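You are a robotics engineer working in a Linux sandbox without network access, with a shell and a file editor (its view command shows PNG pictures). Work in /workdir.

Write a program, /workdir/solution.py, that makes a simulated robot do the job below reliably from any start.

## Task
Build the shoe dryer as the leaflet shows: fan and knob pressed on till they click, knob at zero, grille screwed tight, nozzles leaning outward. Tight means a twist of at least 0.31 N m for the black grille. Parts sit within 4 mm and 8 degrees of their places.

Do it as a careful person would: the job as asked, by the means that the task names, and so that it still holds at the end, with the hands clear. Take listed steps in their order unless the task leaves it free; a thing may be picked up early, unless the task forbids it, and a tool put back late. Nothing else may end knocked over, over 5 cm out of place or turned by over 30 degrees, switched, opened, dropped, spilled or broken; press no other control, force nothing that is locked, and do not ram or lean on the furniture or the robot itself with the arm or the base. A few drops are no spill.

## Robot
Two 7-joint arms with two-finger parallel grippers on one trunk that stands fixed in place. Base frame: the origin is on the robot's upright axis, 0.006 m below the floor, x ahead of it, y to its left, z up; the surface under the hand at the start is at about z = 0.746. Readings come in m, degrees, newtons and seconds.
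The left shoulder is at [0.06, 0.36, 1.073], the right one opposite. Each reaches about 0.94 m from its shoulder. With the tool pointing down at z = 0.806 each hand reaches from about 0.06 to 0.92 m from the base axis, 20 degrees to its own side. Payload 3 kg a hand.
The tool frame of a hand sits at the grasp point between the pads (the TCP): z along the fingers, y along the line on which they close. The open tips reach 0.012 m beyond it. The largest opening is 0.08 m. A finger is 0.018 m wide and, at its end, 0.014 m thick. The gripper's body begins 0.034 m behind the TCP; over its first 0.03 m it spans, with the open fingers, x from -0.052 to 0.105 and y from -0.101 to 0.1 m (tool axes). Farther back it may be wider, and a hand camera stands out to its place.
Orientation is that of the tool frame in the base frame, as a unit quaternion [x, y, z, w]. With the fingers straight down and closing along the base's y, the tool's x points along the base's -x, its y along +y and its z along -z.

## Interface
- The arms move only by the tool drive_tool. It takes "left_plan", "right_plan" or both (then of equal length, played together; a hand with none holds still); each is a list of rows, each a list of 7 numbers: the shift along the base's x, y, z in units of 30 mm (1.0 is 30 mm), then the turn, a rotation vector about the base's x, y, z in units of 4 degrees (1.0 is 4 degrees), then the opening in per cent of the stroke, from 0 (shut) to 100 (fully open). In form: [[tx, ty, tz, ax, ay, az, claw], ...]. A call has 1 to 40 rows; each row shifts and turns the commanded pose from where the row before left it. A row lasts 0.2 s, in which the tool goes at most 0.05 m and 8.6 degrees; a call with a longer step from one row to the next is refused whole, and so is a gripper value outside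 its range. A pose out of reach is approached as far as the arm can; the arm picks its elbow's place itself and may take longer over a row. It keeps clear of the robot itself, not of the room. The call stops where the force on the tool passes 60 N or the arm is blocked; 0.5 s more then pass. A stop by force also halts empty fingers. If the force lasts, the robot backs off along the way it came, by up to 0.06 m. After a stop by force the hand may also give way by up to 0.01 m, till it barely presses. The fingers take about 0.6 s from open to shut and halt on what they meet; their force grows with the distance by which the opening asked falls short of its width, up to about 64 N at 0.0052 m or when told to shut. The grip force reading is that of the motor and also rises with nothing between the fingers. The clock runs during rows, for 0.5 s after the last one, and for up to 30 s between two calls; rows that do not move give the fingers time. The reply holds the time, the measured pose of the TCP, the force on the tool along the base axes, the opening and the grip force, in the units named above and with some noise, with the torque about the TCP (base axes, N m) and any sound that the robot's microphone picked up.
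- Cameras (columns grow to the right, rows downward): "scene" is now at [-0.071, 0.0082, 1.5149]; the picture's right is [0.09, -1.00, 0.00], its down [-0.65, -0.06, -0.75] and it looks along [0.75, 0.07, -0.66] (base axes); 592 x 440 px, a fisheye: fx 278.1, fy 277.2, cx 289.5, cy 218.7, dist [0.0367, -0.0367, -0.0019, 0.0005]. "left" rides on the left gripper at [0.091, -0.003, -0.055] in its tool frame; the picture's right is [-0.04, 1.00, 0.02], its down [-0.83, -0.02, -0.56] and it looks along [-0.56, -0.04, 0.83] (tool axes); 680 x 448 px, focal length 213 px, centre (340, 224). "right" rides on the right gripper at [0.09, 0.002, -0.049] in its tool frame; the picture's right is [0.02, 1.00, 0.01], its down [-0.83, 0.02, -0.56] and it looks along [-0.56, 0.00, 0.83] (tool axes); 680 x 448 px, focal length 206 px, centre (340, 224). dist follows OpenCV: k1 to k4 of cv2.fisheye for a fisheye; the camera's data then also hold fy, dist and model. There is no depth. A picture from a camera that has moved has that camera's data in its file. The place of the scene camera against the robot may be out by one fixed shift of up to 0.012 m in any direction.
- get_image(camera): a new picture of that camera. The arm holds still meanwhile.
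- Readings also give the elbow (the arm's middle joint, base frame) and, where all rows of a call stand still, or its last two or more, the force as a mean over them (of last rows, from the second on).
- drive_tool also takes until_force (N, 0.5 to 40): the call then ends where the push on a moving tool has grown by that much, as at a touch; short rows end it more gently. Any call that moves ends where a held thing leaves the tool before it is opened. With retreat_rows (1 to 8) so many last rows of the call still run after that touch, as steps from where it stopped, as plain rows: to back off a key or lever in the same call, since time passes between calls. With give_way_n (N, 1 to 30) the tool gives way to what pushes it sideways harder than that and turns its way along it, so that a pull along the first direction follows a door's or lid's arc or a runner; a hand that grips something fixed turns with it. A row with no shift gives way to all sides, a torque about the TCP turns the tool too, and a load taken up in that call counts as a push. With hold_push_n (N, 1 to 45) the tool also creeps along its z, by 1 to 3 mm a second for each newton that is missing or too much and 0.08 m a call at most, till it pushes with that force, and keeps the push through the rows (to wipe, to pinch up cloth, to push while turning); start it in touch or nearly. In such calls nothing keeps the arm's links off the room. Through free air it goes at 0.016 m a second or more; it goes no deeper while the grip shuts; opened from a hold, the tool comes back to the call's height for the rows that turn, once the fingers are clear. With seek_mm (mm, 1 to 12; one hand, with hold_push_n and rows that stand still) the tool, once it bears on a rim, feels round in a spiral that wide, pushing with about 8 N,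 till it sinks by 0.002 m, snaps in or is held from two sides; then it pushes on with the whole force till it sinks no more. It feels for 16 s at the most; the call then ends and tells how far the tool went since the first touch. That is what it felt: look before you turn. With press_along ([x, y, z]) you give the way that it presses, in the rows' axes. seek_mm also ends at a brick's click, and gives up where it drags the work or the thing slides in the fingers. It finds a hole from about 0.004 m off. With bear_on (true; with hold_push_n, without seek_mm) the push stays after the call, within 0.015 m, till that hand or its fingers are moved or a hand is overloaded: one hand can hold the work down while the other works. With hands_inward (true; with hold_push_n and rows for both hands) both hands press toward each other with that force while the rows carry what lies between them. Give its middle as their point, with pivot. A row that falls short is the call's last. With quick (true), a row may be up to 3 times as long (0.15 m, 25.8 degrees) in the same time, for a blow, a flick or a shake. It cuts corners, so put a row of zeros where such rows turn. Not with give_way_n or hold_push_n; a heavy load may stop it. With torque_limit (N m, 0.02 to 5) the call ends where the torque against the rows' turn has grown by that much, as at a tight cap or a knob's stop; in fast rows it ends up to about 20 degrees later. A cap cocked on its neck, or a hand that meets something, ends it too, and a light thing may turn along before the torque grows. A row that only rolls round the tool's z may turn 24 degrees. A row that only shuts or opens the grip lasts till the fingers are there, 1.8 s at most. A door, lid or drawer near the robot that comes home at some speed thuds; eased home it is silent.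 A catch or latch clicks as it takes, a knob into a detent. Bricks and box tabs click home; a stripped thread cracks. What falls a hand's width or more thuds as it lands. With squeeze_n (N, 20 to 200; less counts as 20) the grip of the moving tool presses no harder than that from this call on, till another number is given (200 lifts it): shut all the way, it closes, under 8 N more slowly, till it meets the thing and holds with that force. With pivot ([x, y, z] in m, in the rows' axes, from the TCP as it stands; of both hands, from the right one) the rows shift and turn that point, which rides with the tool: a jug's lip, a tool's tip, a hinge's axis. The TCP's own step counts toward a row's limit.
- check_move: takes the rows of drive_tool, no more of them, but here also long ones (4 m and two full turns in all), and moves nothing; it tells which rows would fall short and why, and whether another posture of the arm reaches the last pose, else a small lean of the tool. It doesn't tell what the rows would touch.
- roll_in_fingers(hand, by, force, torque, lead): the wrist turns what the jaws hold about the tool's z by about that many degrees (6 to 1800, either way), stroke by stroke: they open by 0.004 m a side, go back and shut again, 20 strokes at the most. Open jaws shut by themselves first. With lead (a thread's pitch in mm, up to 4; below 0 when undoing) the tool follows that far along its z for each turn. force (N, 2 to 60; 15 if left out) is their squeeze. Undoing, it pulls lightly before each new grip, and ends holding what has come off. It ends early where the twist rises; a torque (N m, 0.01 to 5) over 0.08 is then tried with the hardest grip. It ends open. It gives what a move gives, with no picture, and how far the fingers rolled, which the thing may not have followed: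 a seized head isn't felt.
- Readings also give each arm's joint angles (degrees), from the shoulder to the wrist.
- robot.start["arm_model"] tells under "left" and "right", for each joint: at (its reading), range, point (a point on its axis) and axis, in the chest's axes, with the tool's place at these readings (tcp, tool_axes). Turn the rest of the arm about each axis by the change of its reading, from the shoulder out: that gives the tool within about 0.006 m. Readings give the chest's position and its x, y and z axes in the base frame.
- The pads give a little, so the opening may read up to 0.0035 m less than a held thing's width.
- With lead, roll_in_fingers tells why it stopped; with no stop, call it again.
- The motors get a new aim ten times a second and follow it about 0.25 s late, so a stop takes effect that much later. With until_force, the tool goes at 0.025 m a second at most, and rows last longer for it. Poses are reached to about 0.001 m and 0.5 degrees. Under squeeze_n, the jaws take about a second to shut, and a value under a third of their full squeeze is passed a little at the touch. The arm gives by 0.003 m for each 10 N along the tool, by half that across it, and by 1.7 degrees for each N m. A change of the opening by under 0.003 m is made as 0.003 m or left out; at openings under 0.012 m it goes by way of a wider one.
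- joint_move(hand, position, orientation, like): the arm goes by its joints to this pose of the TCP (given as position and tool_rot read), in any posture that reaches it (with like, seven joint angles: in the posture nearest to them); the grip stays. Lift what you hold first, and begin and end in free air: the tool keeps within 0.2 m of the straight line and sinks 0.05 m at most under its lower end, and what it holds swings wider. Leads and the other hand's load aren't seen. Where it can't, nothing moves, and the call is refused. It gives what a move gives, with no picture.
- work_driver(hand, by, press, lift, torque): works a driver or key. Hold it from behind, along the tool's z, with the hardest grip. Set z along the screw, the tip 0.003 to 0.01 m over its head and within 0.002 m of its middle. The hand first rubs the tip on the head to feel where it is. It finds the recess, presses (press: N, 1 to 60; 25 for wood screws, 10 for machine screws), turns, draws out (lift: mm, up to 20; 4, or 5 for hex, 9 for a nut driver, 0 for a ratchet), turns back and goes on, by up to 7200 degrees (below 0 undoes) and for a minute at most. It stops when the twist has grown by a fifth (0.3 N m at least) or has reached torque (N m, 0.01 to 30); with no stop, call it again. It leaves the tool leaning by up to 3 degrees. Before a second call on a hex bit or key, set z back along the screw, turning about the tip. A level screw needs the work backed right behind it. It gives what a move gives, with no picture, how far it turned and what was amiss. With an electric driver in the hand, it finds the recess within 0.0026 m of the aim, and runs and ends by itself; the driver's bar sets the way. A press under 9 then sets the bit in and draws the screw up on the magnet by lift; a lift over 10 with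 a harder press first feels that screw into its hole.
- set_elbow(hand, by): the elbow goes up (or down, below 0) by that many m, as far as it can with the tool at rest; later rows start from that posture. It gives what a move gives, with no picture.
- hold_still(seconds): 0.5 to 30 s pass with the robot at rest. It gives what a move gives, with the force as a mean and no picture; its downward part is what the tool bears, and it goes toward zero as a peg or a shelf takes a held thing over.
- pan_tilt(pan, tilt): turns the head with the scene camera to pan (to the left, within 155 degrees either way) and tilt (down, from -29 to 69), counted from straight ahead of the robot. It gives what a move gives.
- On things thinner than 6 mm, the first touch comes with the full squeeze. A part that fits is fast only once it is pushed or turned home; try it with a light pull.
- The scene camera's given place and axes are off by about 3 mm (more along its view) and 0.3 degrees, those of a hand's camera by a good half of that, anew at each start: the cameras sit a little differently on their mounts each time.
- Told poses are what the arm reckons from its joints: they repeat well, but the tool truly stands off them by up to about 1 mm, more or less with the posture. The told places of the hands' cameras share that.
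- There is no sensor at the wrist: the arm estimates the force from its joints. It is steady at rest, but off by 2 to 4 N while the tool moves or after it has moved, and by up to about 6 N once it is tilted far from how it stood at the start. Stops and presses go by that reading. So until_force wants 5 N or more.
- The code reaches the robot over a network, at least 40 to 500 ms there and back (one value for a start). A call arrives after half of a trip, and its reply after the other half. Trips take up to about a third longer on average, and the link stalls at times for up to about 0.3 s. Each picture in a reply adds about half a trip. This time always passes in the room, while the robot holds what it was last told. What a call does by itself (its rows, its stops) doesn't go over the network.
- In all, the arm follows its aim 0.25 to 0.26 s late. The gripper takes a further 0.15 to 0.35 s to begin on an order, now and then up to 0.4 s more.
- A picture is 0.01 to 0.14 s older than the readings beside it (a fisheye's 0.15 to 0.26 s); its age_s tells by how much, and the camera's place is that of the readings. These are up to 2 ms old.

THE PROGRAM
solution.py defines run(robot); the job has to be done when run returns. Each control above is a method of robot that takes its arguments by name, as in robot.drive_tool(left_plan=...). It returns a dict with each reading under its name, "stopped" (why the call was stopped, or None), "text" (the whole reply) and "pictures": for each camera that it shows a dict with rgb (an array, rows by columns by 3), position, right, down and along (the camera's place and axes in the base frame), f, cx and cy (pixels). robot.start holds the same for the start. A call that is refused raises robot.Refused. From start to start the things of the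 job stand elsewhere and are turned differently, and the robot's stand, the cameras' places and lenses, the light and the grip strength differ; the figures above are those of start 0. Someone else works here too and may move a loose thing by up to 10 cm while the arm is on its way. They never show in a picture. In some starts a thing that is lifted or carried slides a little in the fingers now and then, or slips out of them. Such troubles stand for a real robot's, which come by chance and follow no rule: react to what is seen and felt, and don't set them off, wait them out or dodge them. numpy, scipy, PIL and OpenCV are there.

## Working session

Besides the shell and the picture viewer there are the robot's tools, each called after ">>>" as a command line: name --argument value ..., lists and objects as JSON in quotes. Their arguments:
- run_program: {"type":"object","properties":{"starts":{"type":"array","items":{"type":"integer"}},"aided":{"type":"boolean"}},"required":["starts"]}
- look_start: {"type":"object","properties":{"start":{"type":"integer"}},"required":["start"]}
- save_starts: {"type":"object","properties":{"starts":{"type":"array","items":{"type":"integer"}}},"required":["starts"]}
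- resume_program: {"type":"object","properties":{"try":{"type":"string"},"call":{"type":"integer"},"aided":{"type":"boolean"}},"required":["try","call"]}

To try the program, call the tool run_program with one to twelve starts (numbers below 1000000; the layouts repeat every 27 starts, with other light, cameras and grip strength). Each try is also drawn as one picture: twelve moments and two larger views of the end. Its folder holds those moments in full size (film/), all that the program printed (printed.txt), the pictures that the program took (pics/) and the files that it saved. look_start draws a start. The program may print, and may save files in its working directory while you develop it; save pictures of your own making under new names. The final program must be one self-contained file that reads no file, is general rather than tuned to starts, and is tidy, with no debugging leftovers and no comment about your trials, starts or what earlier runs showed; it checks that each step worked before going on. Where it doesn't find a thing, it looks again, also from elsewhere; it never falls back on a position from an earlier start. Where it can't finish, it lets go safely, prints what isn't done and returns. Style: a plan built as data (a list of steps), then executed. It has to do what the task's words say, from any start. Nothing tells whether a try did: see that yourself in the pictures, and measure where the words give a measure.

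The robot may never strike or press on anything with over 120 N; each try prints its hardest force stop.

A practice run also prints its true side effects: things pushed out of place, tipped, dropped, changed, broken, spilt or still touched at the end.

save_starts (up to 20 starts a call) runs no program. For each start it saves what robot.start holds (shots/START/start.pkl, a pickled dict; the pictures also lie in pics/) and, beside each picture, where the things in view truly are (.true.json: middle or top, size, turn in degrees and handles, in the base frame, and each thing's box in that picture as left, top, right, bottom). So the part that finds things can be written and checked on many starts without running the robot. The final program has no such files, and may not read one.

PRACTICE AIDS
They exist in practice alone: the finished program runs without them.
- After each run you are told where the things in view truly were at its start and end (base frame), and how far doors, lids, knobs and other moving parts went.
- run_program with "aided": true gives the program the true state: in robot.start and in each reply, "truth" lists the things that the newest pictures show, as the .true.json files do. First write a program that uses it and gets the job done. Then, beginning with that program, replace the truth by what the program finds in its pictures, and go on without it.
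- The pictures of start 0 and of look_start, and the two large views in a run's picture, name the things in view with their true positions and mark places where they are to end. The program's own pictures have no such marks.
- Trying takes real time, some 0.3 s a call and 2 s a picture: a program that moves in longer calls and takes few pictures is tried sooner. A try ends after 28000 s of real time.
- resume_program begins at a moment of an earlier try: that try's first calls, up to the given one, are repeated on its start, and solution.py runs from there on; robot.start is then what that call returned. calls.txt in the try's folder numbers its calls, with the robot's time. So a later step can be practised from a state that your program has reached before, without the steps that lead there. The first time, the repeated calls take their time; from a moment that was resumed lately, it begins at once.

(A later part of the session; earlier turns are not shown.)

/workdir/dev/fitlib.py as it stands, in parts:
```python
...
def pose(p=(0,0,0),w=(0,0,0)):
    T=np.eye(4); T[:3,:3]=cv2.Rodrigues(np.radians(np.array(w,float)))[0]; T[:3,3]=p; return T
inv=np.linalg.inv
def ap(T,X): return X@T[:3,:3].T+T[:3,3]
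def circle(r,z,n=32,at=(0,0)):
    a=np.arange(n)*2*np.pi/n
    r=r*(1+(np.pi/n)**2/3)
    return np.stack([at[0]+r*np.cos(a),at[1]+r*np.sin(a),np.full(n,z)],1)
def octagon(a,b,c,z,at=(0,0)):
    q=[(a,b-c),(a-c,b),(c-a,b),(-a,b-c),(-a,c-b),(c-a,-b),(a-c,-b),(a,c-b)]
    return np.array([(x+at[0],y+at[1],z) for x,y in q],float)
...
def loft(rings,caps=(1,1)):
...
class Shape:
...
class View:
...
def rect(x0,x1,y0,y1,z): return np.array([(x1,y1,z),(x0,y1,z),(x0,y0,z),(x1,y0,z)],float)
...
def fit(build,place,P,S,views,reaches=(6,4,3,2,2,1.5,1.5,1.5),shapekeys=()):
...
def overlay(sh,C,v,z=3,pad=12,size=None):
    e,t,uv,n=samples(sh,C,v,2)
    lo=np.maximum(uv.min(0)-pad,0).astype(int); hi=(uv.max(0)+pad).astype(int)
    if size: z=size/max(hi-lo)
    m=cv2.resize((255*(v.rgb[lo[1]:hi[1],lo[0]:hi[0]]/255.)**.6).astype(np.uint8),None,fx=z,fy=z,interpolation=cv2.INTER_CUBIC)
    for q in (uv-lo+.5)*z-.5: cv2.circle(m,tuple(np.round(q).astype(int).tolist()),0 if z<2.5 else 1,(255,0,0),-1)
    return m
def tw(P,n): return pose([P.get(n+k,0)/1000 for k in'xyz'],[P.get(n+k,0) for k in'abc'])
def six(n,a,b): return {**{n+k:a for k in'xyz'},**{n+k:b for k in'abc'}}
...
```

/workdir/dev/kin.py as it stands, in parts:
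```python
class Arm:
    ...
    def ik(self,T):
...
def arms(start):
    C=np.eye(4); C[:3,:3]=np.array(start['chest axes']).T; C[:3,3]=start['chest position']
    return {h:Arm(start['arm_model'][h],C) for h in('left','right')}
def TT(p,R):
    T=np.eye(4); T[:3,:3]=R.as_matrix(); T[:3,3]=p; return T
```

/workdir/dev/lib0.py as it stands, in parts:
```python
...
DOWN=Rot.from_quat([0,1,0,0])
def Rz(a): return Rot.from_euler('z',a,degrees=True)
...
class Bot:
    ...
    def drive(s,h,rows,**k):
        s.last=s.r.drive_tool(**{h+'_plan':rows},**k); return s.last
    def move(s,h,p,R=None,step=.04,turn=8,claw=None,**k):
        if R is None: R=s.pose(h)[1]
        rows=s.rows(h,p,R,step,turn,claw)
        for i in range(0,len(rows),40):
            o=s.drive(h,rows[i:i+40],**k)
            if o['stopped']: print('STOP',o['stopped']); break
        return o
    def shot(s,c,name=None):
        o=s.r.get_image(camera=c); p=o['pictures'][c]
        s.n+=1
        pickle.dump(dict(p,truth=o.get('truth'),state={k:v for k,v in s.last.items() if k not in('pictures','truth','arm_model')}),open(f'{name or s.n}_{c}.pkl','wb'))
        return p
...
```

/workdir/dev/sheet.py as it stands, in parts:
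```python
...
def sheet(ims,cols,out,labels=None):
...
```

View /workdir/view/a.png

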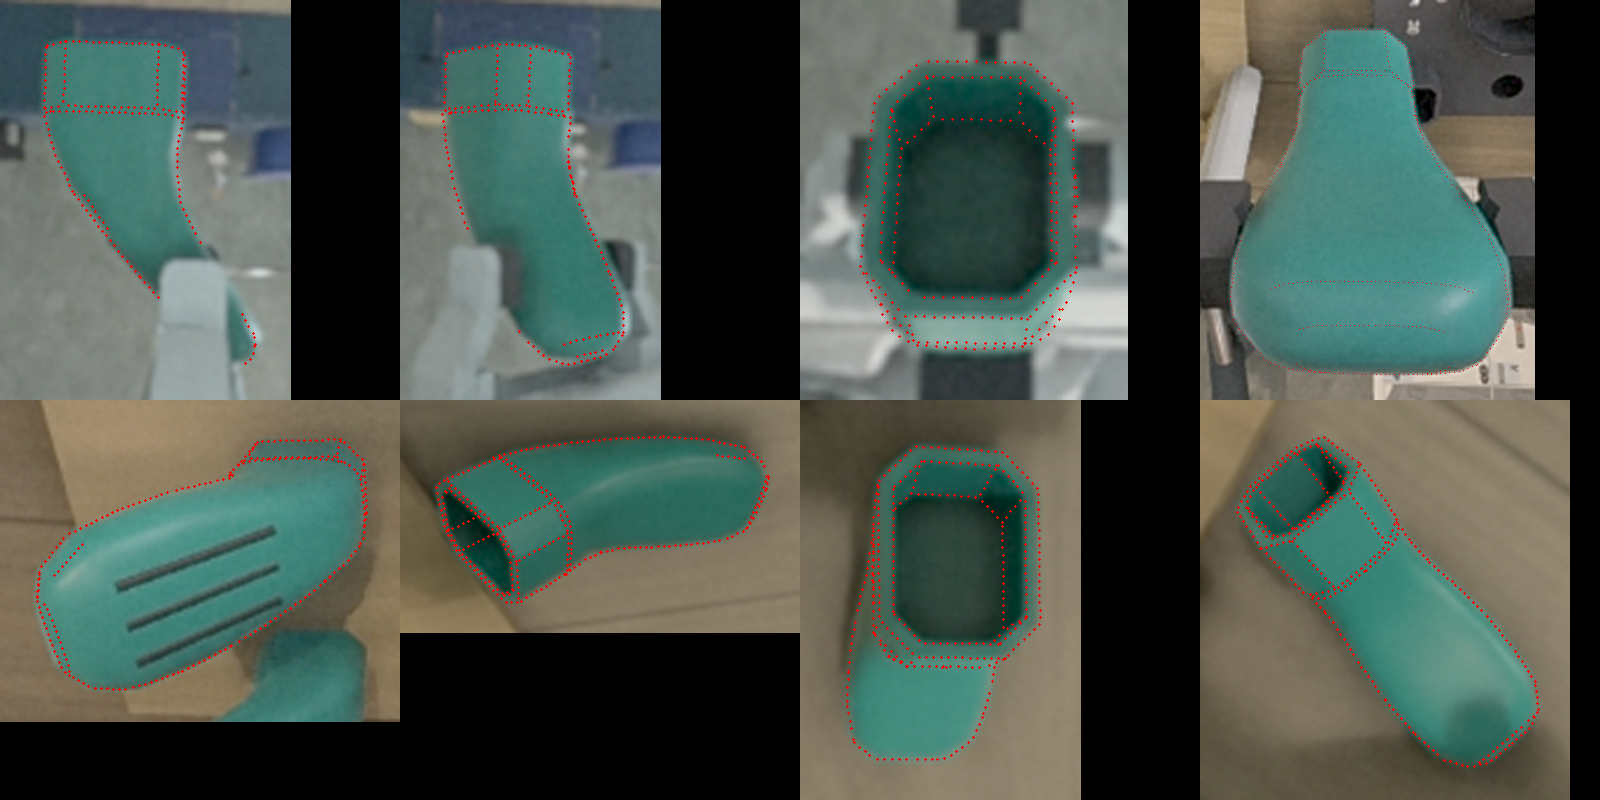

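```bash
cd /workdir; cat > dev/fitparts.py <<'E'
import sys,glob; sys.path.insert(0,'/workdir/dev')
from fitlib import *; from sheet import *
sc=lambda s:np.diag([s,s,s,1])
lathe=lambda pr,n=32,caps=(1,1):loft([circle(r,z,n) for r,z in pr],caps)
def O(P): return type('o',(),P)
def turn(pc,a): return ap(pose(w=[0,0,a]),pc[0]),pc[1]
def filt(P):
    g=O(P); return [lathe([(g.r,0),(g.r,g.h),(g.ri,g.h),(g.ri,g.h-.4),(g.pr,g.h-.4),(g.pr,g.top)],40)]
def grille(P):
    g=O(P); out=[lathe([(g.ri,g.h),(g.ri,0),(g.r,0),(g.r,g.h),(g.ri,g.h)],48,(0,0)),lathe([(g.hub,g.h-2),(g.hub,g.h)]),loft([rect(-g.a,g.a,-g.b,g.b,g.h),rect(-g.a,g.a,-g.b,g.b,g.top)])]
    for r in (g.r1,g.r2,g.r3): out.append(lathe([(r-g.w,g.h-g.t),(r+g.w,g.h-g.t),(r+g.w,g.h-g.d),(r-g.w,g.h-g.d),(r-g.w,g.h-g.t)],32,(0,0)))
    for k in range(12): out.append(turn(loft([rect(g.hub-1,g.ri+1,-g.sw,g.sw,g.h-g.st),rect(g.hub-1,g.ri+1,-g.sw,g.sw,g.h)]),30*k))
    return out
def fan(P):
    g=O(P); out=[lathe([(g.r,0),(g.r,g.h),(g.pr,g.h),(g.pr,g.top)])]
    for k in range(12):
        f=lambda z:np.array([(g.x1,g.y1+.8,z),(g.x0,g.y0+.8,z),(g.x0,g.y0-.8,z),(g.x1,g.y1-.8,z)])
        out.append(turn(loft([f(g.h),f(g.bz)]),30*k))
    return out
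def knob(P):
    g=O(P); return [lathe([(g.r0,0),(g.r,g.top-1),(g.r-1,g.top)]),loft([rect(-g.w,g.w,g.y0,g.y1,g.top)],(0,1))]
def cart(P):
    g=O(P); return [lathe([(g.r-g.c,0),(g.r,g.c),(g.r,g.top-g.c),(g.r-g.c,g.top)])]
def duct(P):
    g=O(P); return [loft([octagon(g.ia,g.ib,g.ic,g.top),octagon(g.ia,g.ib,g.ic,0),octagon(g.a,g.b,g.c,0),octagon(g.a,g.b,g.c,g.top),octagon(g.ia,g.ib,g.ic,g.top)],(0,0))]
C=dict(**six('l0',0,0),**six('r0',0,0)); C.update(l0x=-.1,l0y=1,l0z=5.15,r0x=1.5,r0y=-2,r0z=1)
ims=[]
R4='/workdir/runs/004_start0/';R5='/workdir/runs/005_start0/'
for name,build,sh,at,yaw,h,grip,st in [
 ('long',duct,dict(a=19,b=14,c=6,ia=16,ib=11,ic=4,top=140),(.724,-.1,.7537),145,'right',122,['ducttop_right','ductobl_right','basetop_left','baseobl_left']),
 ('cart',cart,dict(r=12.5,c=1,top=50),(.546,-.256,.7537),0,'right',44,['carttop_right','cartobl_right','basetop_left','fantop_right','fanobl_right']),
 ('fan',fan,dict(r=40,h=2,pr=9,top=27,x0=28,x1=39,y0=0,y1=3,bz=15),(.585,-.151,.7537),-95,'right',24,['fantop_right','fanobl_right','welltop_left','dialtop_left','dialobl_left']),
 ('filter',filt,dict(r=45.5,h=3,ri=42,pr=7.5,top=15),(.564,.471,.7535),0,'left',16,['filtertop_left','filterobl_left','grilletop_left','grilleobl_left','knobtop_left']),
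 ('grille',grille,dict(r=53,ri=50,h=22,hub=14,a=22,b=6,top=34,r1=22,r2=31,r3=40,w=.9,t=2,d=0,sw=1.2,st=2),(.513,.366,.7505),63,'left',31,['grilletop_left','grilleobl_left','filtertop_left','filterobl_left','basetop_left']),
 ('knob',knob,dict(r0=14,r=13.5,top=17,w=1,y0=3,y1=12),(.685,.492,.7535),46,None,0,['knobtop_left','knobobl_left','filtertop_left','filterobl_left','noztop_left','basetop_left'])]:
    V1=[View(R4+n+'.pkl') for n in st]+([View(R5+f'{name}_pre_{h}.pkl')] if h else [])
    V0=[View(f) for k in('held','side','under') for f in glob.glob(R5+f'{name}_{k}*.pkl')]
    def place(P,v):
        M=inv(v.T@tw(P,v.cam[0]+'0'))
        if v in V1: return M@pose(at,[0,-5*(name=='grille'),0])@pose(w=[0,0,yaw])@tw(P,'n')@sc(.976)
        return M@v.tool[h]@pose([0,0,grip/1000],[0,180,0])@pose(w=[0,0,-95*(name=='fan')])@tw(P,'p')@sc(.976)
    P=dict(sh,**C,**six('p',0,0),**six('n',0,0))
    S={**six('p',2,2),**six('n',1,.03 if name!='grille' else 1),'nc':2}
    if name=='long': S.update(six('r0',3,.3))
    print(name)
    import io,contextlib
    with contextlib.redirect_stdout(io.StringIO()): P=fit(build,place,P,S,V0+V1,(5,4,3,2,2))
    P=fit(build,place,P,{**S,**{k:2 for k in sh}},V0+V1,(3,2,2,2,1.5,1.5,1.5),sh)
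    C={k:P[k] for k in C}
    ims+=[overlay(Shape(build(P)),place(P,v),v,size=420) for v in (V1[1],(V0+V1)[0])]
sheet(ims,4,'a')
E
python3 dev/fitparts.py | sed 's/=\([-0-9.]*\)([0-9.]*)/=\1/g'
```

```text
long
n 2632 med res 0.14903921690281285
px=0.00 py=0.30 pz=-0.78 pa=0.08 pb=0.23 pc=-0.25 nx=-0.22 ny=-0.30 nz=-0.75 na=-0.00 nb=-0.00 nc=-0.07 r0x=1.29 r0y=-2.93 r0z=0.60 r0a=-0.10 r0b=-0.01 r0c=-0.14 a=18.94 b=13.83 c=6.20 ia=15.80 ib=10.90 ic=4.47 top=140.03
cart
n 1012 med res 0.3201339379548292
px=-1.10 py=-0.10 pz=0.11 pa=-0.24 pb=3.35 pc=-0.38 nx=-0.09 ny=0.38 nz=0.43 na=-0.00 nb=-0.00 nc=0.57 r=12.62 c=1.15 top=48.86
fan
n 4059 med res 0.44225870263437206
px=-0.25 py=-0.45 pz=-1.31 pa=-0.68 pb=0.41 pc=1.93 nx=0.46 ny=-0.16 nz=-0.10 na=0.00 nb=-0.00 nc=2.45 r=40.08 h=1.52 pr=8.82 top=25.54 x0=26.59 x1=38.97 y0=-1.82 y1=3.50 bz=13.30
filter
n 3632 med res 0.28802493122757056
px=-0.31 py=0.40 pz=0.81 pa=0.07 pb=0.17 pc=0.43 nx=-0.55 ny=0.03 nz=1.09 na=0.03 nb=0.00 nc=-0.82 r=45.53 h=3.22 ri=41.98 pr=7.89 top=14.62
grille
n 17993 med res 0.3202629848847081
px=-0.99 py=0.54 pz=0.73 pa=1.02 pb=-0.34 pc=0.63 nx=0.84 ny=-1.58 nz=-1.00 na=-0.28 nb=0.01 nc=0.48 r=52.82 ri=50.46 h=20.47 hub=13.95 a=21.18 b=6.13 top=33.40 r1=23.04 r2=32.04 r3=41.03 w=1.05 t=-0.03 d=-0.07 sw=1.23 st=0.05
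knob
n 549 med res 0.310610742324805
px=-0.00 py=-0.00 pz=-0.00 pa=-0.00 pb=-0.00 pc=-0.00 nx=0.53 ny=0.28 nz=0.11 na=-0.00 nb=0.00 nc=-1.33 r0=14.01 r=13.48 top=16.65 w=1.09 y0=2.03 y1=12.44
```

View /workdir/view/a.png

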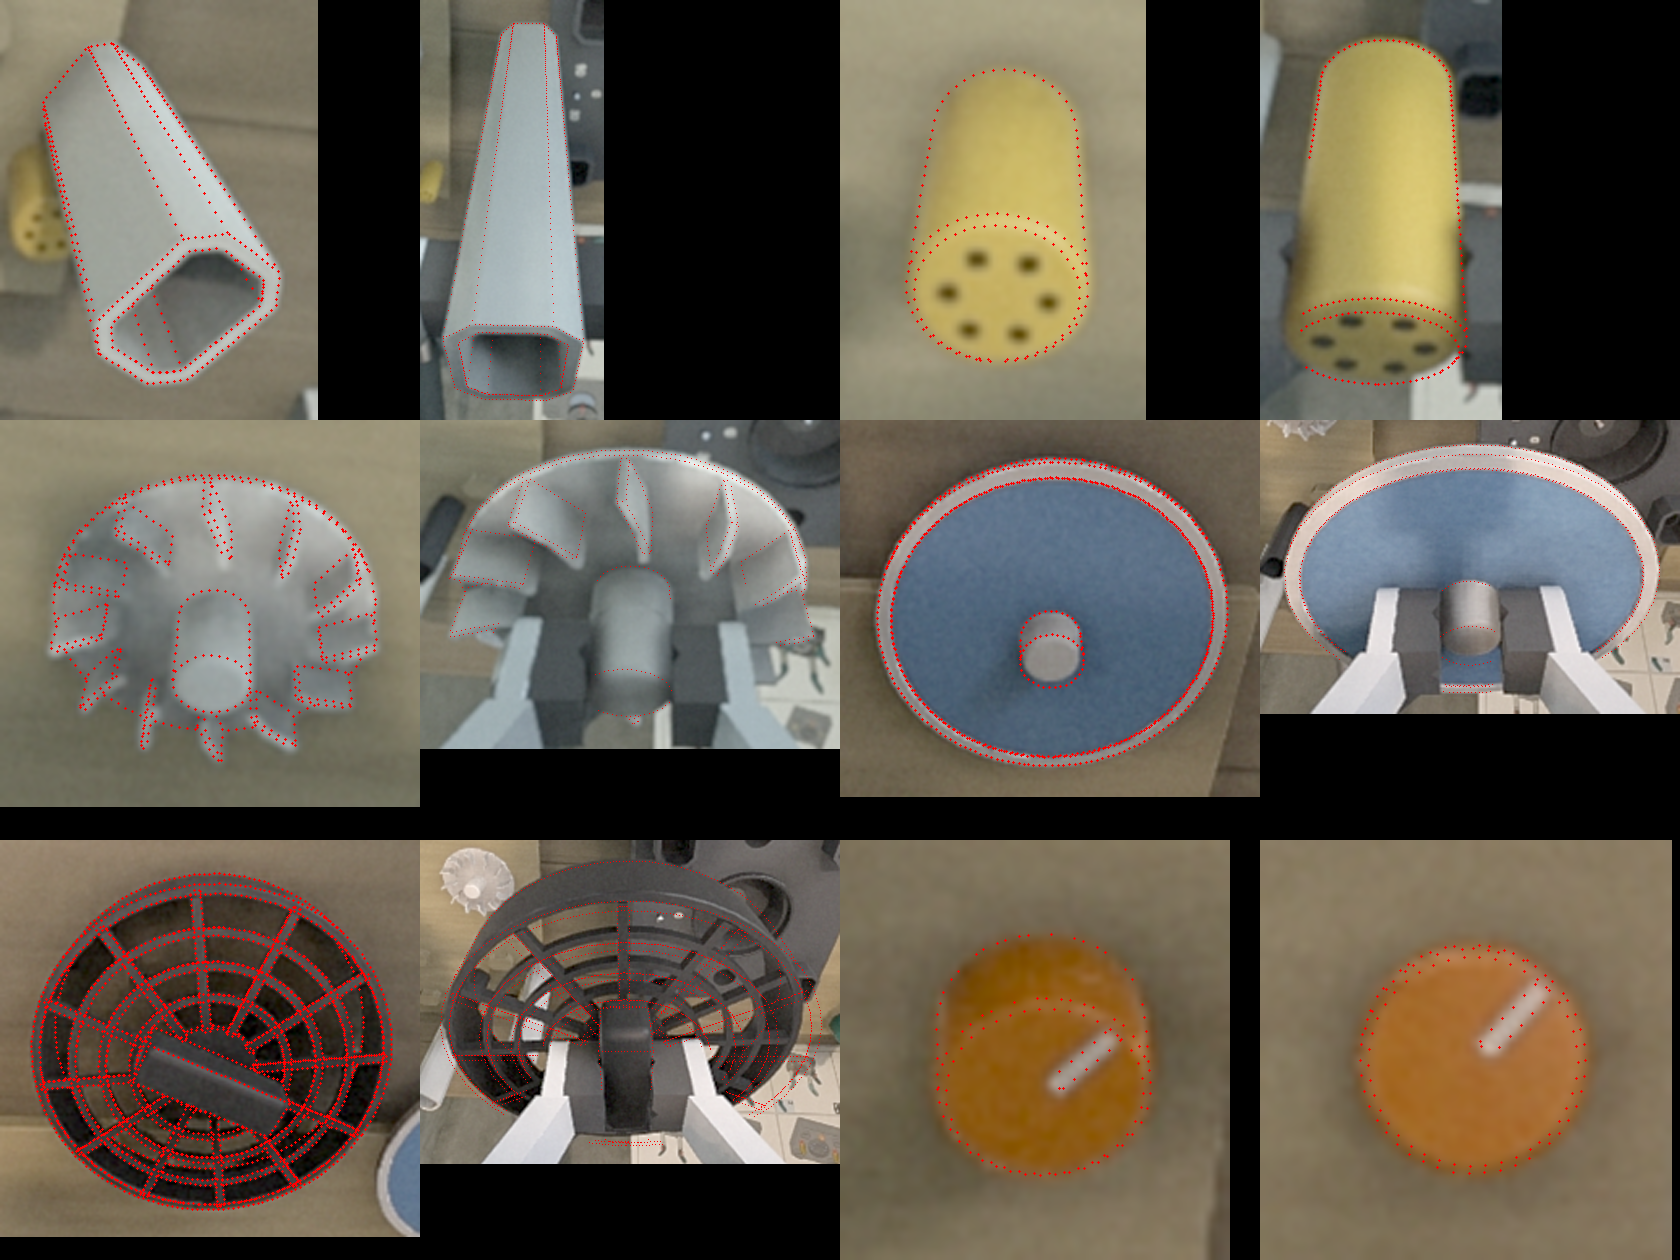

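```bash
cd /workdir; cat > dev/exp0.py <<'E'
class X(Bot):
    def __init__(s,robot):
        super().__init__(robot); s.A=arms(robot.start) if 'arm_model' in robot.start else None
    def say(s,h,tag):
        o=s.last
        extra=[l for l in o['text'].split('\n') if not l.startswith(('time_s','left_','right_','chest','head')) and 'joints allow' not in l]
        p,R=s.pose(h)
        print(tag,'t%.0f'%o['time_s'],np.round((p-getattr(s,'ref',0))*1000,1),(R*DOWN.inv()).as_rotvec(degrees=True).round(1),'F',o[h+'_contact_force'],'T',o[h+'_torque'],'w',o[h+'_gripper_width'],o[h+'_gripper_force'],extra)
    def grip(s,h,c,**k):
        s.claw[h]=c; return s.drive(h,[[0,0,0,0,0,0,c]],**k)
    def still(s,h,n=3,**k): return s.drive(h,[[0,0,0,0,0,0,s.claw[h]]]*n,**k)
    def find(s,h,name,near=None):
        T=s.r.get_image(camera=h)['truth']
        return min([t for t in T if name in t['name']],key=lambda t:0 if near is None else np.linalg.norm(np.array(t['centre'][:2])-near[:2]))
    def jm(s,h,p,R):
        q,ok=s.A[h].ik(TT(p,R)[None])
        s.last=s.r.joint_move(hand=h,position=list(map(float,p)),orientation=R.as_quat().tolist(),like=np.degrees(q[0]).tolist())
    def pick(s,h,name,near,depth,yaw,op,off=0,hi=1.0):
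        R=Rz(yaw)*DOWN
        s.jm(h,[*near,hi],R); s.claw[h]=op
        for z in(.02,.02):
            t=s.find(h,name,near)
            p=np.array([*t['centre'][:2],t['centre'][2]+t['size'][2]/2-depth])+Rz(t['yaw']).apply([off,0,0])
            s.move(h,p+[0,0,z+depth],R)
        s.move(h,p,R,step=.01); s.grip(h,0); s.move(h,[*p[:2],hi],R); s.say(h,'picked '+name)
        return t
    def over(s,h,loc,dz,yaw,hi=1.0):
        R=Rz(yaw)*DOWN
        for k in range(3):
            if k or not hasattr(s,'B'): s.B=s.find(h,'base')
            B=s.B; sc=B['size'][0]/.24
            p=np.array([*B['centre'][:2],B['foot_top_z'][0]])+Rz(B['yaw']).apply(np.array(loc)/1000*sc)+[0,0,dz]
            if k==0: s.jm(h,[*p[:2],hi],R)
            else: s.move(h,p+[0,0,.04 if k==1 else .03],R)
        s.ref=p; return p,R
    def tell(s,h,name):
        t=s.find(h,name,s.ref); B=s.find(h,'base'); sc=B['size'][0]/.24
        print('   TRUE',name,(Rz(-B['yaw']).apply(np.array([*t['centre'][:2],t['foot_top_z'][0]])-[*B['centre'][:2],B['foot_top_z'][0]])*1000/sc).round(1),t['yaw']-B['yaw'],t['tilt'],'base',B['centre'],B['yaw'],{k:v for k,v in t.items() if k not in('name','centre','size','yaw','tilt','foot_top_z','box')})
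    def leave(s,h,op,hi=1.0):
        s.grip(h,op); p,R=s.pose(h); s.move(h,[*p[:2],hi],R); s.say(h,'left')
E
cat dev/lib0.py dev/kin.py dev/exp0.py - > solution.py <<'E'
def run(robot):
    b=X(robot); s=.935
    b.jm('left',[.4,.45,1.1],DOWN)
    h='right'
    b.pick(h,'fan',[.643,-.132],.001,0,40)
    p,R=b.over(h,[0,0,30+27],-.001,0)
    b.move(h,p,R,step=.004,until_force=6); b.say(h,'touch')
    b.still(h,hold_push_n=15,seek_mm=3); b.say(h,'seek15')
    b.tell(h,'fan')
    for F in (25,35,45): b.still(h,5,hold_push_n=F); b.say(h,f'push{F}')
    b.leave(h,40); b.tell(h,'fan')
    b.jm(h,[.4,-.4,1.1],DOWN)
    h='left'
    b.pick(h,'filter',[.594,.523],-.003,0,45)
    p,R=b.over(h,[0,0,60+15],.003,0)
    b.move(h,p-[0,0,.004],R,step=.004,until_force=6); b.say(h,'touch')
    b.still(h,hold_push_n=8,seek_mm=3); b.say(h,'seek')
    b.leave(h,40); b.tell(h,'filter')
    b.pick(h,'grille',[.535,.375],-.001,83,45)
    p,R=b.over(h,[0,0,60+34],.001,83)
    b.move(h,p-[0,0,.004],R,step=.004,until_force=6); b.say(h,'touch')
    b.still(h,hold_push_n=8,seek_mm=3); b.say(h,'seek')
    b.tell(h,'grille')
    for k in range(8):
        b.drive(h,[[0,0,0,0,0,-1.5,0]]*5,hold_push_n=8,torque_limit=.4); b.say(h,'turn')
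        if b.last['stopped']: break
    b.tell(h,'grille')
    b.last=robot.roll_in_fingers(hand=h,by=900,force=30,torque=.45,lead=3); b.say(h,'roll')
    b.tell(h,'grille')
    b.leave(h,40); b.tell(h,'grille')
E
```

```text
(no output)
```

>>> run_program --starts '[19]' --aided true

```text
start 19: the program crashed; ended at 12 s after 11 calls; force stops 0; side effects: dryer fan is still touched; picture: runs/007_start19/film.png
truly, at the start (base frame, m): shoe dryer base middle [0.681, 0.14, 0.775], turned -89.0 degrees; short black duct middle [0.742, -0.26, 0.782], turned -110.0 degrees; teal nozzle middle [0.786, 0.45, 0.793], turned 84.0 degrees; short black duct middle [0.809, -0.168, 0.782], turned -48.0 degrees; teal nozzle middle [0.716, 0.456, 0.793], turned 84.0 degrees; long white duct middle [0.728, -0.07, 0.81], turned 174.0 degrees; teal nozzle middle [0.776, 0.34, 0.793], turned -96.0 degrees; long white duct middle [0.748, -0.149, 0.81], turned -123.0 degrees; teal nozzle middle [0.705, 0.347, 0.793], turned -96.0 degrees; yellow charcoal cartridge middle [0.68, -0.233, 0.768], turned -88.0 degrees; yellow charcoal cartridge middle [0.619, -0.235, 0.768], turned -88.0 degrees; blue filter middle [0.594, 0.523, 0.752], turned 113.0 degrees; white fan wheel middle [0.643, -0.132, 0.757], turned -88.0 degrees; black grille middle [0.535, 0.375, 0.761], turned -97.0 degrees; orange timer knob middle [0.653, 0.445, 0.753], turned 92.0 degrees; duct board middle [0.719, -0.166, 0.746], turned -88.0 degrees
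truly, at the end (base frame, m): shoe dryer base middle [0.681, 0.14, 0.775], turned -89.0 degrees; short black duct middle [0.742, -0.26, 0.782], turned -110.0 degrees; teal nozzle middle [0.786, 0.45, 0.793], turned 84.0 degrees; short black duct middle [0.809, -0.168, 0.782], turned -48.0 degrees; teal nozzle middle [0.716, 0.456, 0.793], turned 84.0 degrees; long white duct middle [0.728, -0.07, 0.81], turned 174.0 degrees; teal nozzle middle [0.776, 0.34, 0.793], turned -96.0 degrees; long white duct middle [0.748, -0.149, 0.81], turned -123.0 degrees; teal nozzle middle [0.705, 0.347, 0.793], turned -96.0 degrees; yellow charcoal cartridge middle [0.68, -0.233, 0.768], turned -88.0 degrees; yellow charcoal cartridge middle [0.619, -0.235, 0.768], turned -88.0 degrees; blue filter middle [0.594, 0.523, 0.752], turned 113.0 degrees; white fan wheel middle [0.641, -0.186, 0.986], turned -87.0 degrees; black grille middle [0.535, 0.375, 0.761], turned -97.0 degrees; orange timer knob middle [0.653, 0.445, 0.753], turned 92.0 degrees; duct board middle [0.719, -0.166, 0.746], turned -88.0 degrees
picked fan t12 [ 640.3 -185.9  998.5] [ 0.  -0.1  0. ] F [-0.6, 0.2, -0.7] T [-0.01, -0.06, 0.15] w 0.0149 34.1 []
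Traceback (most recent call last):
  File "solution.py", line 117, in run
    p,R=b.over(h,[0,0,30+27],-.001,0)
        ~~~~~~^^^^^^^^^^^^^^^^^^^^^^^
  File "solution.py", line 104, in over
    if k==0: s.jm(h,[*p[:2],hi],R)
             ~~~~^^^^^^^^^^^^^^^^^
  File "solution.py", line 88, in jm
    s.last=s.r.joint_move(hand=h,position=list(map(float,p)),orientation=R.as_quat().tolist(),like=np.degrees(q[0]).tolist())
           ~~~~~~~~~~~~~~^^^^^^^^^^^^^^^^^^^^^^^^^^^^^^^^^^^^^^^^^^^^^^^^^^^^^^^^^^^^^^^^^^^^^^^^^^^^^^^^^^^^^^^^^^^^^^^^^^^^
Refused: it found no way there; nothing moved
```

```bash
cd /workdir; sed -i 's/\[.643,-.132\]/[.56,-.228]/; s/\[.594,.523\]/[.546,.401]/; s/\[.535,.375\],-.001,83/[.576,.222],-.001,-54/; s/,.001,83)/,.001,60)/' solution.py
```

```text
(no output)
```

>>> run_program --starts '[21]' --aided true

```text
start 21: the program ran to its end; ended at 165 s after 80 calls; force stops 0; side effects: none; picture: runs/008_start21/film.png
truly, at the start (base frame, m): shoe dryer base middle [0.648, 0.02, 0.771], turned -95.0 degrees; short black duct middle [0.705, -0.194, 0.778], turned 158.0 degrees; teal nozzle middle [0.791, 0.417, 0.789], turned -144.0 degrees; short black duct middle [0.681, -0.297, 0.778], turned -64.0 degrees; teal nozzle middle [0.717, 0.379, 0.789], turned 97.0 degrees; long white duct middle [0.663, -0.381, 0.807], turned -64.0 degrees; teal nozzle middle [0.801, 0.278, 0.789], turned -83.0 degrees; long white duct middle [0.865, -0.38, 0.746], turned -106.0 degrees; teal nozzle middle [0.735, 0.24, 0.789], turned 66.0 degrees; yellow charcoal cartridge middle [0.582, -0.336, 0.764], turned -96.0 degrees; yellow charcoal cartridge middle [0.521, -0.329, 0.764], turned -96.0 degrees; blue filter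 middle [0.546, 0.401, 0.748], turned 152.0 degrees; white fan wheel middle [0.56, -0.228, 0.753], turned -96.0 degrees; black grille middle [0.576, 0.222, 0.757], turned 126.0 degrees; orange timer knob middle [0.648, 0.337, 0.748], turned 33.0 degrees; duct board middle [0.632, -0.274, 0.742], turned -96.0 degrees
truly, at the end (base frame, m): shoe dryer base middle [0.645, 0.02, 0.771], turned -100.0 degrees; short black duct middle [0.705, -0.194, 0.778], turned 158.0 degrees; teal nozzle middle [0.791, 0.417, 0.789], turned -144.0 degrees; short black duct middle [0.681, -0.297, 0.778], turned -64.0 degrees; teal nozzle middle [0.717, 0.379, 0.789], turned 97.0 degrees; long white duct middle [0.663, -0.381, 0.807], turned -64.0 degrees; teal nozzle middle [0.801, 0.278, 0.789], turned -83.0 degrees; long white duct middle [0.865, -0.38, 0.746], turned -106.0 degrees; teal nozzle middle [0.735, 0.24, 0.789], turned 66.0 degrees; yellow charcoal cartridge middle [0.582, -0.336, 0.764], turned -96.0 degrees; yellow charcoal cartridge middle [0.521, -0.329, 0.764], turned -96.0 degrees; blue filter middle [0.646, 0.021, 0.797], turned 147.0 degrees; black grille middle [0.645, 0.02, 0.806], turned -119.0 degrees; orange timer knob middle [0.648, 0.337, 0.748], turned 33.0 degrees; duct board middle [0.632, -0.274, 0.742], turned -96.0 degrees; nozzle board middle [0.68, 0.319, 0.742], turned -83.0 degrees
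ommanded pose is now the measured one']
left t54 [ -1.6   0.5 192.9] [-0.2 -0.3  0.3] F [0.0, 0.7, -2.5] T [0.11, 0.12, 0.04] w 0.0317 0.1 []
   TRUE filter [-0.1  1.  59.7] 248.0 0 base [0.646, 0.021, 0.771] -95.0 {}
picked grille t64 [-72.8 202.5 193.5] [  0.4   0.2 -53.9] F [1.6, -1.0, -0.2] T [0.12, 0.12, -0.02] w 0.0112 66.1 []
STOP stopped in row 9 (left hand): the force on the tool changed by as much as was asked; the commanded pose now lies on the row's line, as far along as the tool got
touch t73 [0.7 0.  4.1] [-0.2  0.2 59.7] F [2.0, 0.1, -2.0] T [0.05, 0.13, 0.09] w 0.0112 66.4 ["stopped in row 9 (left hand): the force on the tool changed by as much as was asked; the commanded pose now lies on the row's line, as far along as the tool got"]
seek t78 [0.  0.2 3.7] [-0.5  0.1 59.2] F [-1.7, 1.6, 0.1] T [-0.01, 0.05, 0.06] w 0.0112 66.0 ['the left tool went since the first touch: [-0.0006, 0.0, 0.0]', 'stopped in row 3 (left hand): it sank and bears again, or is held from two sides; the commanded pose is now the measured one']
   TRUE grille [ 0.   0.  63.9] -26.0 0 base [0.646, 0.021, 0.771] -95.0 {}
turn t80 [0.1 0.1 3.4] [-0.3  0.2 29.2] F [-5.2, 4.7, 6.6] T [-0.14, 0.15, -0.03] w 0.0112 65.3 []
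turn t82 [ 0.1 -0.5  3.2] [-0.2  0.3 -0.7] F [-7.0, 4.9, 8.6] T [0.04, 0.11, -0.05] w 0.0112 66.1 []
turn t83 [ 0.1 -0.7  2.9] [ -0.2   0.3 -30.7] F [-6.7, 4.4, 7.8] T [-0.04, 0.01, 0.02] w 0.0112 66.3 []
turn t85 [-0.1 -0.8  2.9] [ -0.1   0.4 -60.5] F [-5.3, 3.8, 8.1] T [0.04, 0.18, 0.06] w 0.0112 65.8 []
turn t86 [-0.2 -0.8  2.6] [  0.1   0.4 -90.6] F [-5.8, 4.0, 8.2] T [-0.03, 0.21, 0.13] w 0.0112 65.9 []
turn t88 [ 0.  -0.8  2.2] [ 1.000e-01  4.000e-01 -1.207e+02] F [-5.6, 2.8, 8.0] T [-0.01, 0.23, -0.09] w 0.0112 65.7 []
turn t90 [-0.1 -0.7  1.9] [   0.3    0.3 -150.5] F [-4.2, 3.2, 5.8] T [-0.05, 0.12, 0.06] w 0.0112 66.3 []
turn t91 [-0.4 -0.3  1.7] [ -0.5  -0.4 179.5] F [-5.3, 2.8, 6.9] T [-0.05, 0.15, 0.08] w 0.0112 66.3 []
   TRUE grille [ 0.   0.  61.8] 95.0 0 base [0.646, 0.021, 0.771] -95.0 {}
roll t161 [-0.6 -0.9 -1.2] [ 0.  -0.5 59.8] F [1.0, 0.8, -0.5] T [-0.21, 0.11, -0.07] w 0.0599 0.0 ['fingers rolled: 376.0', 'strokes: 4', 'stopped: the twist at the wrist rose to the torque asked for']
   TRUE grille [ 0.   0.  60.8] -19.0 0 base [0.645, 0.02, 0.771] -100.0 {}
left t165 [ -0.9  -0.8 176.3] [ 0.  -0.5 59.8] F [0.8, 1.5, 0.1] T [-0.1, 0.09, 0.14] w 0.0319 0.0 []
   TRUE grille [ 0.   0.  60.8] -19.0 0 base [0.645, 0.02, 0.771] -100.0 {}
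```

```bash
cd /workdir; head -16 runs/008_start21/printed.txt | cut -c1-420; grep -n -v drive_tool runs/008_start21/calls.txt | cut -d: -f2 | tr '\n' ';'
```

```text
picked fan t10 [ 559.3 -228.3 1000.1] [-0.3  0.1  0.3] F [0.9, 0.4, -2.1] T [-0.1, 0.23, -0.13] w 0.0154 65.7 []
touch t17 [0.3 0.5 1.3] [0. 0. 0.] F [2.5, -2.1, 0.9] T [0.24, 0.44, 0.13] w 0.0154 65.8 []
seek15 t19 [0.  0.3 0.3] [ 0.  -0.1  0. ] F [2.4, -1.2, -0.9] T [0.22, 0.46, 0.14] w 0.0154 66.0 ['the right tool went since the first touch: [-0.0002, -0.0003, -0.0008]', 'heard: snap', 'stopped in row 3 (right hand): it sank and bears again, or is held from two sides; the commanded pose is now the measured one']
   TRUE fan [ 0.   0.  30.4] -1.0 0 base [0.648, 0.02, 0.771] -94.0 {}
push25 t20 [0.  0.4 0.3] [ 0.  -0.1  0. ] F [-9.8, -9.5, 25.5] T [0.06, 0.69, 0.15] w 0.0154 66.4 []
push35 t22 [0.  0.4 0.3] [ 0.  -0.2  0. ] F [-13.1, -12.3, 35.3] T [0.01, 0.87, 0.09] w 0.0154 66.3 []
push45 t24 [0.  0.4 0.2] [ 0.  -0.3  0. ] F [-16.3, -14.3, 43.0] T [-0.05, 0.69, 0.08] w 0.0154 66.0 []
left t27 [  0.6   0.3 191.3] [0.1 0.1 0.1] F [2.3, 0.6, -1.6] T [-0.03, 0.27, -0.01] w 0.0324 0.1 []
   TRUE fan [ 0.   0.  30.4] -1.0 0 base [0.648, 0.02, 0.771] -94.0 {}
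picked filter t38 [-102.8  381.   214. ] [-0.1  0.1 -0.3] F [0.9, 2.3, -2.6] T [-0.13, 0.01, 0.04] w 0.0127 65.6 []
STOP stopped in row 9 (left hand): the force on the tool changed by as much as was asked; the commanded pose now lies on the row's line, as far along as the tool got
touch t47 [ 0.4 -0.4  0.6] [ 0.  -0.1 -0.1] F [0.5, 0.6, -1.0] T [-0.02, 0.04, 0.04] w 0.0127 65.7 ["stopped in row 9 (left hand): the force on the tool changed by as much as was asked; the commanded pose now lies on the row's line, as far along as the tool got"]
seek t52 [-1.6  1.1  0.8] [-0.2 -0.5  0.3] F [1.6, 0.7, -0.6] T [-0.02, 0.15, 0.04] w 0.0127 65.8 ['the left tool went since the first touch: [-0.0021, 0.0015, 0.0]', 'stopped in row 3 (left hand): it sank and bears again, or is held from two sides; the commanded pose is now the measured one']
left t54 [ -1.6   0.5 192.9] [-0.2 -0.3  0.3] F [0.0, 0.7, -2.5] T [0.11, 0.12, 0.04] w 0.0317 0.1 []
   TRUE filter [-0.1  1.  59.7] 248.0 0 base [0.646, 0.021, 0.771] -95.0 {}
picked grille t64 [-72.8 202.5 193.5] [  0.4   0.2 -53.9] F [1.6, -1.0, -0.2] T [0.12, 0.12, -0.02] w 0.0112 66.1 []
1 1.7 s joint_move;2 3.1 s joint_move;3 3.2 s get_image;5 5.0 s get_image;10 10.3 s get_image;11 12.3 s joint_move;12 12.4 s get_image;14 14.0 s get_image;18 18.8 s get_image;19 18.9 s get_image;25 27.2 s get_image;26 27.3 s get_image;27 30.1 s joint_move;28 31.7 s joint_move;29 31.8 s get_image;31 33.6 s get_image;36 41.2 s joint_move;37 41.3 s get_image;39 43.6 s get_image;45 54.4 s get_image;46 54.5 s get_image;47 56.9 s joint_move;48 57.0 s get_image;50 59.0 s get_image;55 67.9 s joint_move;56 68.0 s get_image;58 69.5 s get_image;62 77.8 s get_image;63 77.9 s get_image;72 91.3 s get_image;73 91.4 s get_image;74 161.4 s roll_in_fingers;75 161.4 s get_image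;76 161.5 s get_image;79 165.2 s get_image;80 165.3 s get_image;
```

```bash
cd /workdir; cat dev/lib0.py dev/kin.py dev/exp0.py - > solution.py <<'E'
def run(robot):
    np.set_printoptions(suppress=True)
    b=X(robot); h='left'; b.claw[h]=0
    p,R=b.pose(h); b.ref=p
    b.grip(h,40); b.move(h,p+[0,0,.025]); b.drive(h,[[0,0,0,0,0,4.5,40]]*10); b.move(h,p,DOWN); b.grip(h,0)
    b.drive(h,[[0,0,0,0,0,-2,0]]*8,hold_push_n=20); b.say(h,'turn')
    for k in range(34):
        o=b.drive(h,[[0,0,0,0,0,-.5,0]]*2+[[0]*7]*4,hold_push_n=20); 
        print((b.pose(h)[1]*DOWN.inv()).as_rotvec(degrees=True)[2].round(1),round((b.pose(h)[0]-p)[2]*1000,1),o[h+'_torque'][2],o[h+'_contact_force'],o[h+'_gripper_width'],o.get('heard'),o['stopped'])
        if k%6==5: b.tell(h,'grille')
    print([k for k in o])
    b.leave(h,40); b.tell(h,'grille')
E
```

```text
(no output)
```

>>> resume_program --try "008_start21" --call 71 --aided true

```text
start 21: the program ran to its end; ended at 164 s after 54 calls; force stops 0; side effects: none; picture: runs/009_start21/film.png
truly, at the start (base frame, m): shoe dryer base middle [0.648, 0.02, 0.771], turned -95.0 degrees; short black duct middle [0.705, -0.194, 0.778], turned 158.0 degrees; teal nozzle middle [0.791, 0.417, 0.789], turned -144.0 degrees; short black duct middle [0.681, -0.297, 0.778], turned -64.0 degrees; teal nozzle middle [0.717, 0.379, 0.789], turned 97.0 degrees; long white duct middle [0.663, -0.381, 0.807], turned -64.0 degrees; teal nozzle middle [0.801, 0.278, 0.789], turned -83.0 degrees; long white duct middle [0.865, -0.38, 0.746], turned -106.0 degrees; teal nozzle middle [0.735, 0.24, 0.789], turned 66.0 degrees; yellow charcoal cartridge middle [0.582, -0.336, 0.764], turned -96.0 degrees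; yellow charcoal cartridge middle [0.521, -0.329, 0.764], turned -96.0 degrees; blue filter middle [0.546, 0.401, 0.748], turned 152.0 degrees; white fan wheel middle [0.56, -0.228, 0.753], turned -96.0 degrees; black grille middle [0.576, 0.222, 0.757], turned 126.0 degrees; orange timer knob middle [0.648, 0.337, 0.748], turned 33.0 degrees; duct board middle [0.632, -0.274, 0.742], turned -96.0 degrees
truly, at the end (base frame, m): shoe dryer base middle [0.649, 0.02, 0.771], turned -148.0 degrees; short black duct middle [0.705, -0.194, 0.778], turned 158.0 degrees; teal nozzle middle [0.791, 0.417, 0.789], turned -144.0 degrees; short black duct middle [0.681, -0.297, 0.778], turned -64.0 degrees; teal nozzle middle [0.717, 0.379, 0.789], turned 97.0 degrees; long white duct middle [0.663, -0.381, 0.807], turned -64.0 degrees; teal nozzle middle [0.801, 0.278, 0.789], turned -83.0 degrees; long white duct middle [0.865, -0.38, 0.746], turned -106.0 degrees; teal nozzle middle [0.735, 0.24, 0.789], turned 66.0 degrees; yellow charcoal cartridge middle [0.582, -0.336, 0.764], turned -96.0 degrees; yellow charcoal cartridge middle [0.521, -0.329, 0.764], turned -96.0 degrees; blue filter middle [0.649, 0.019, 0.797], turned 101.0 degrees; black grille middle [0.649, 0.02, 0.806], turned -166.0 degrees; orange timer knob middle [0.648, 0.337, 0.748], turned 33.0 degrees; duct board middle [0.632, -0.274, 0.742], turned -96.0 degrees; nozzle board middle [0.68, 0.319, 0.742], turned -83.0 degrees

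   TRUE grille [ 0.   0.  60.8] 7.0 0 base [0.646, 0.021, 0.771] -95.0 {}
-91.9 -1.1 0.24 [-4.2, 8.3, 20.2] 0.0112 None None
-95.8 -1.2 0.25 [-6.1, 6.6, 20.0] 0.0112 None None
-99.9 -1.2 0.2 [-6.3, 8.1, 21.2] 0.0112 None None
-103.5 -1.3 0.32 [-5.7, 5.9, 20.3] 0.0112 None None
-107.4 -1.4 0.28 [-6.6, 6.3, 20.1] 0.0112 None None
-111.6 -1.4 0.28 [-6.0, 7.8, 19.8] 0.0112 None None
   TRUE grille [ 0.   0.  59.7] -17.0 0 base [0.646, 0.021, 0.771] -95.0 {}
-114.1 -1.5 0.89 [-5.7, 5.7, 18.6] 0.0113 None None
-117.2 -1.5 1.5 [-5.2, 6.5, 21.1] 0.0121 None None
-120.8 -1.4 1.63 [-6.4, 3.6, 19.9] 0.0133 None None
-124.7 -1.5 1.81 [-7.6, 4.3, 21.6] 0.0146 None None
-128.3 -1.6 2.04 [-7.3, 5.3, 19.6] 0.016 None None
-132.2 -1.6 2.1 [-5.6, 3.8, 19.7] 0.0174 None None
   TRUE grille [ 0.   0.  60.8] -19.0 0 base [0.646, 0.021, 0.771] -95.0 {}
-136.3 -1.9 2.24 [-5.9, 1.7, 20.6] 0.0182 None None
-140.1 -2.0 2.16 [-4.3, 3.1, 20.6] 0.019 None None
-143.9 -2.0 2.29 [-2.9, 1.7, 20.4] 0.0196 None None
-148.1 -2.0 2.09 [-0.1, 1.8, 20.3] 0.0202 None None
-151.8 -2.1 2.26 [-0.7, 4.1, 20.5] 0.0205 None None
-155.8 -2.0 2.32 [-0.7, 1.0, 19.5] 0.0209 None None
   TRUE grille [ 0.   0.  60.8] -19.0 0 base [0.648, 0.021, 0.771] -110.0 {}
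-159.7 -2.0 2.44 [-0.3, 0.0, 19.8] 0.0212 None None
-164.1 -1.9 2.17 [0.0, 1.2, 19.8] 0.0214 None None
-167.9 -1.9 2.31 [2.1, -1.2, 19.8] 0.0218 None None
-172.0 -1.9 2.26 [-0.1, 1.7, 19.4] 0.0218 None None
-176.1 -1.9 2.39 [-0.6, 0.9, 19.5] 0.022 None None
-179.9 -1.9 2.36 [-0.4, 0.1, 18.8] 0.0221 None None
   TRUE grille [ 0.   0.  60.8] -19.0 0 base [0.649, 0.02, 0.771] -132.0 {}
176.0 -1.9 2.31 [-0.8, 2.7, 19.8] 0.0223 None None
172.2 -1.9 2.39 [-1.4, 2.8, 20.8] 0.0223 None None
168.1 -1.9 2.28 [-0.4, 0.7, 19.1] 0.0224 None None
163.9 -1.9 2.3 [0.5, 1.1, 21.2] 0.0226 None None
['stopped', 'text', 'time_s', 'left_position', 'left_tool_rot', 'left_contact_force', 'left_mean force', 'left_torque', 'left_gripper_width', 'left_gripper_force', 'left_joint angles', 'left_elbow', 'right_position', 'right_tool_rot', 'right_contact_force', 'right_mean force', 'right_torque', 'right_gripper_width', 'right_gripper_force', 'right_joint angles', 'right_elbow', "left joints allow a turn about the tool's z of", 'chest position', 'chest axes', 'head pan, tilt', 'truth', 'pictures']
left t164 [ -1.5   0.2 165.9] [  0.2  -0.  160. ] F [1.2, 1.4, -1.2] T [-0.05, 0.1, 0.05] w 0.0325 0.1 []
   TRUE grille [ 0.   0.  60.8] -18.0 0 base [0.649, 0.02, 0.771] -148.0 {}
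```

```bash
cd /workdir; python3 - <<'E'
import pickle
d=pickle.load(open('shots/21/start.pkl','rb'))
open('dev/am21.py','w').write('AM='+repr({k:d[k] for k in('arm_model','chest axes','chest position')})+'\n')
E
cat dev/lib0.py dev/kin.py dev/exp0.py dev/am21.py - > solution.py <<'E'
def run(robot):
    np.set_printoptions(suppress=True)
    print('arm_model' in robot.start)
    b=X(robot); b.A=arms(AM); h='left'
    b.pick(h,'knob',[.648,.337],.002,20,55)
    yaw=20+(-100-33)
    p,R=b.over(h,[0,-83,60+17],-.002,yaw+35)
    b.shot(h,'knobover')
    b.move(h,p+[0,0,.008],R); b.shot(h,'knobnear')
    b.still(h,hold_push_n=30,seek_mm=2); b.say(h,'seek'); b.tell(h,'knob')
    for k in range(5): b.drive(h,[[0,0,0,0,0,-7/8,0]]*2+[[0]*7]*3,hold_push_n=20); b.say(h,'turn')
    b.tell(h,'knob')
    b.drive(h,[[0,0,.02,0,0,0,0]]*3); b.say(h,'pull')
    b.leave(h,55); b.tell(h,'knob')
    b.jm(h,[.4,.45,1.1],DOWN)
    h='right'
    b.pick(h,'cart',[.521,-.329],0,0,55)
    p,R=b.over(h,[86,0,50+50],0,0)
    b.move(h,p-[0,0,.04],R,step=.004,until_force=6); b.say(h,'touch')
    b.still(h,hold_push_n=15,seek_mm=2); b.say(h,'seek'); b.tell(h,'cart')
    b.leave(h,55); b.tell(h,'cart')
    b.pick(h,'long',[.663,-.381],.015,-64,60,hi=1.05)
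    p,R=b.over(h,[86,76,60+140],-.015,-100+180,hi=1.05)
    b.move(h,p-[0,0,.01],R,step=.004,until_force=6); b.say(h,'touch')
    b.still(h,hold_push_n=10,seek_mm=2); b.say(h,'seek'); b.tell(h,'long')
    b.still(h,hold_push_n=30); b.say(h,'push'); b.tell(h,'long')
    b.drive(h,[[0,0,.04,0,0,0,0]]*3); b.say(h,'pull');b.drive(h,[[0,0,-.04,0,0,0,0]]*3)
    b.leave(h,60,1.05); b.tell(h,'long')
    b.jm(h,[.4,-.4,1.1],DOWN)
    h='left'
    b.pick(h,'nozzle',[.735,.24],.024,66,90,.014,hi=1.1)
    b.jm(h,[.47,-.1,1.0],Rz(66)*DOWN)
    b.move(h,[.47,-.1,.83]); b.move(h,[.47,-.1,.8],step=.004,until_force=6); b.say(h,'set'); b.leave(h,90)
    b.jm(h,[.4,.45,1.1],DOWN)
    h='right'
    b.pick(h,'nozzle',[.47,-.1],.024,66,90,.014,hi=1.1)
    p,R=b.over(h,[86+28.6,76,60+140-20+103],-.024,-100,hi=1.1)
    b.shot(h,'nozover')
    b.move(h,p-[0,0,.01],R,step=.004,until_force=6); b.say(h,'touch')
    b.still(h,hold_push_n=10,seek_mm=2); b.say(h,'seek'); b.tell(h,'teal')
    b.still(h,hold_push_n=20); b.say(h,'push'); b.tell(h,'teal')
    b.leave(h,90,1.1); b.tell(h,'teal')
E
```

```text
(no output)
```

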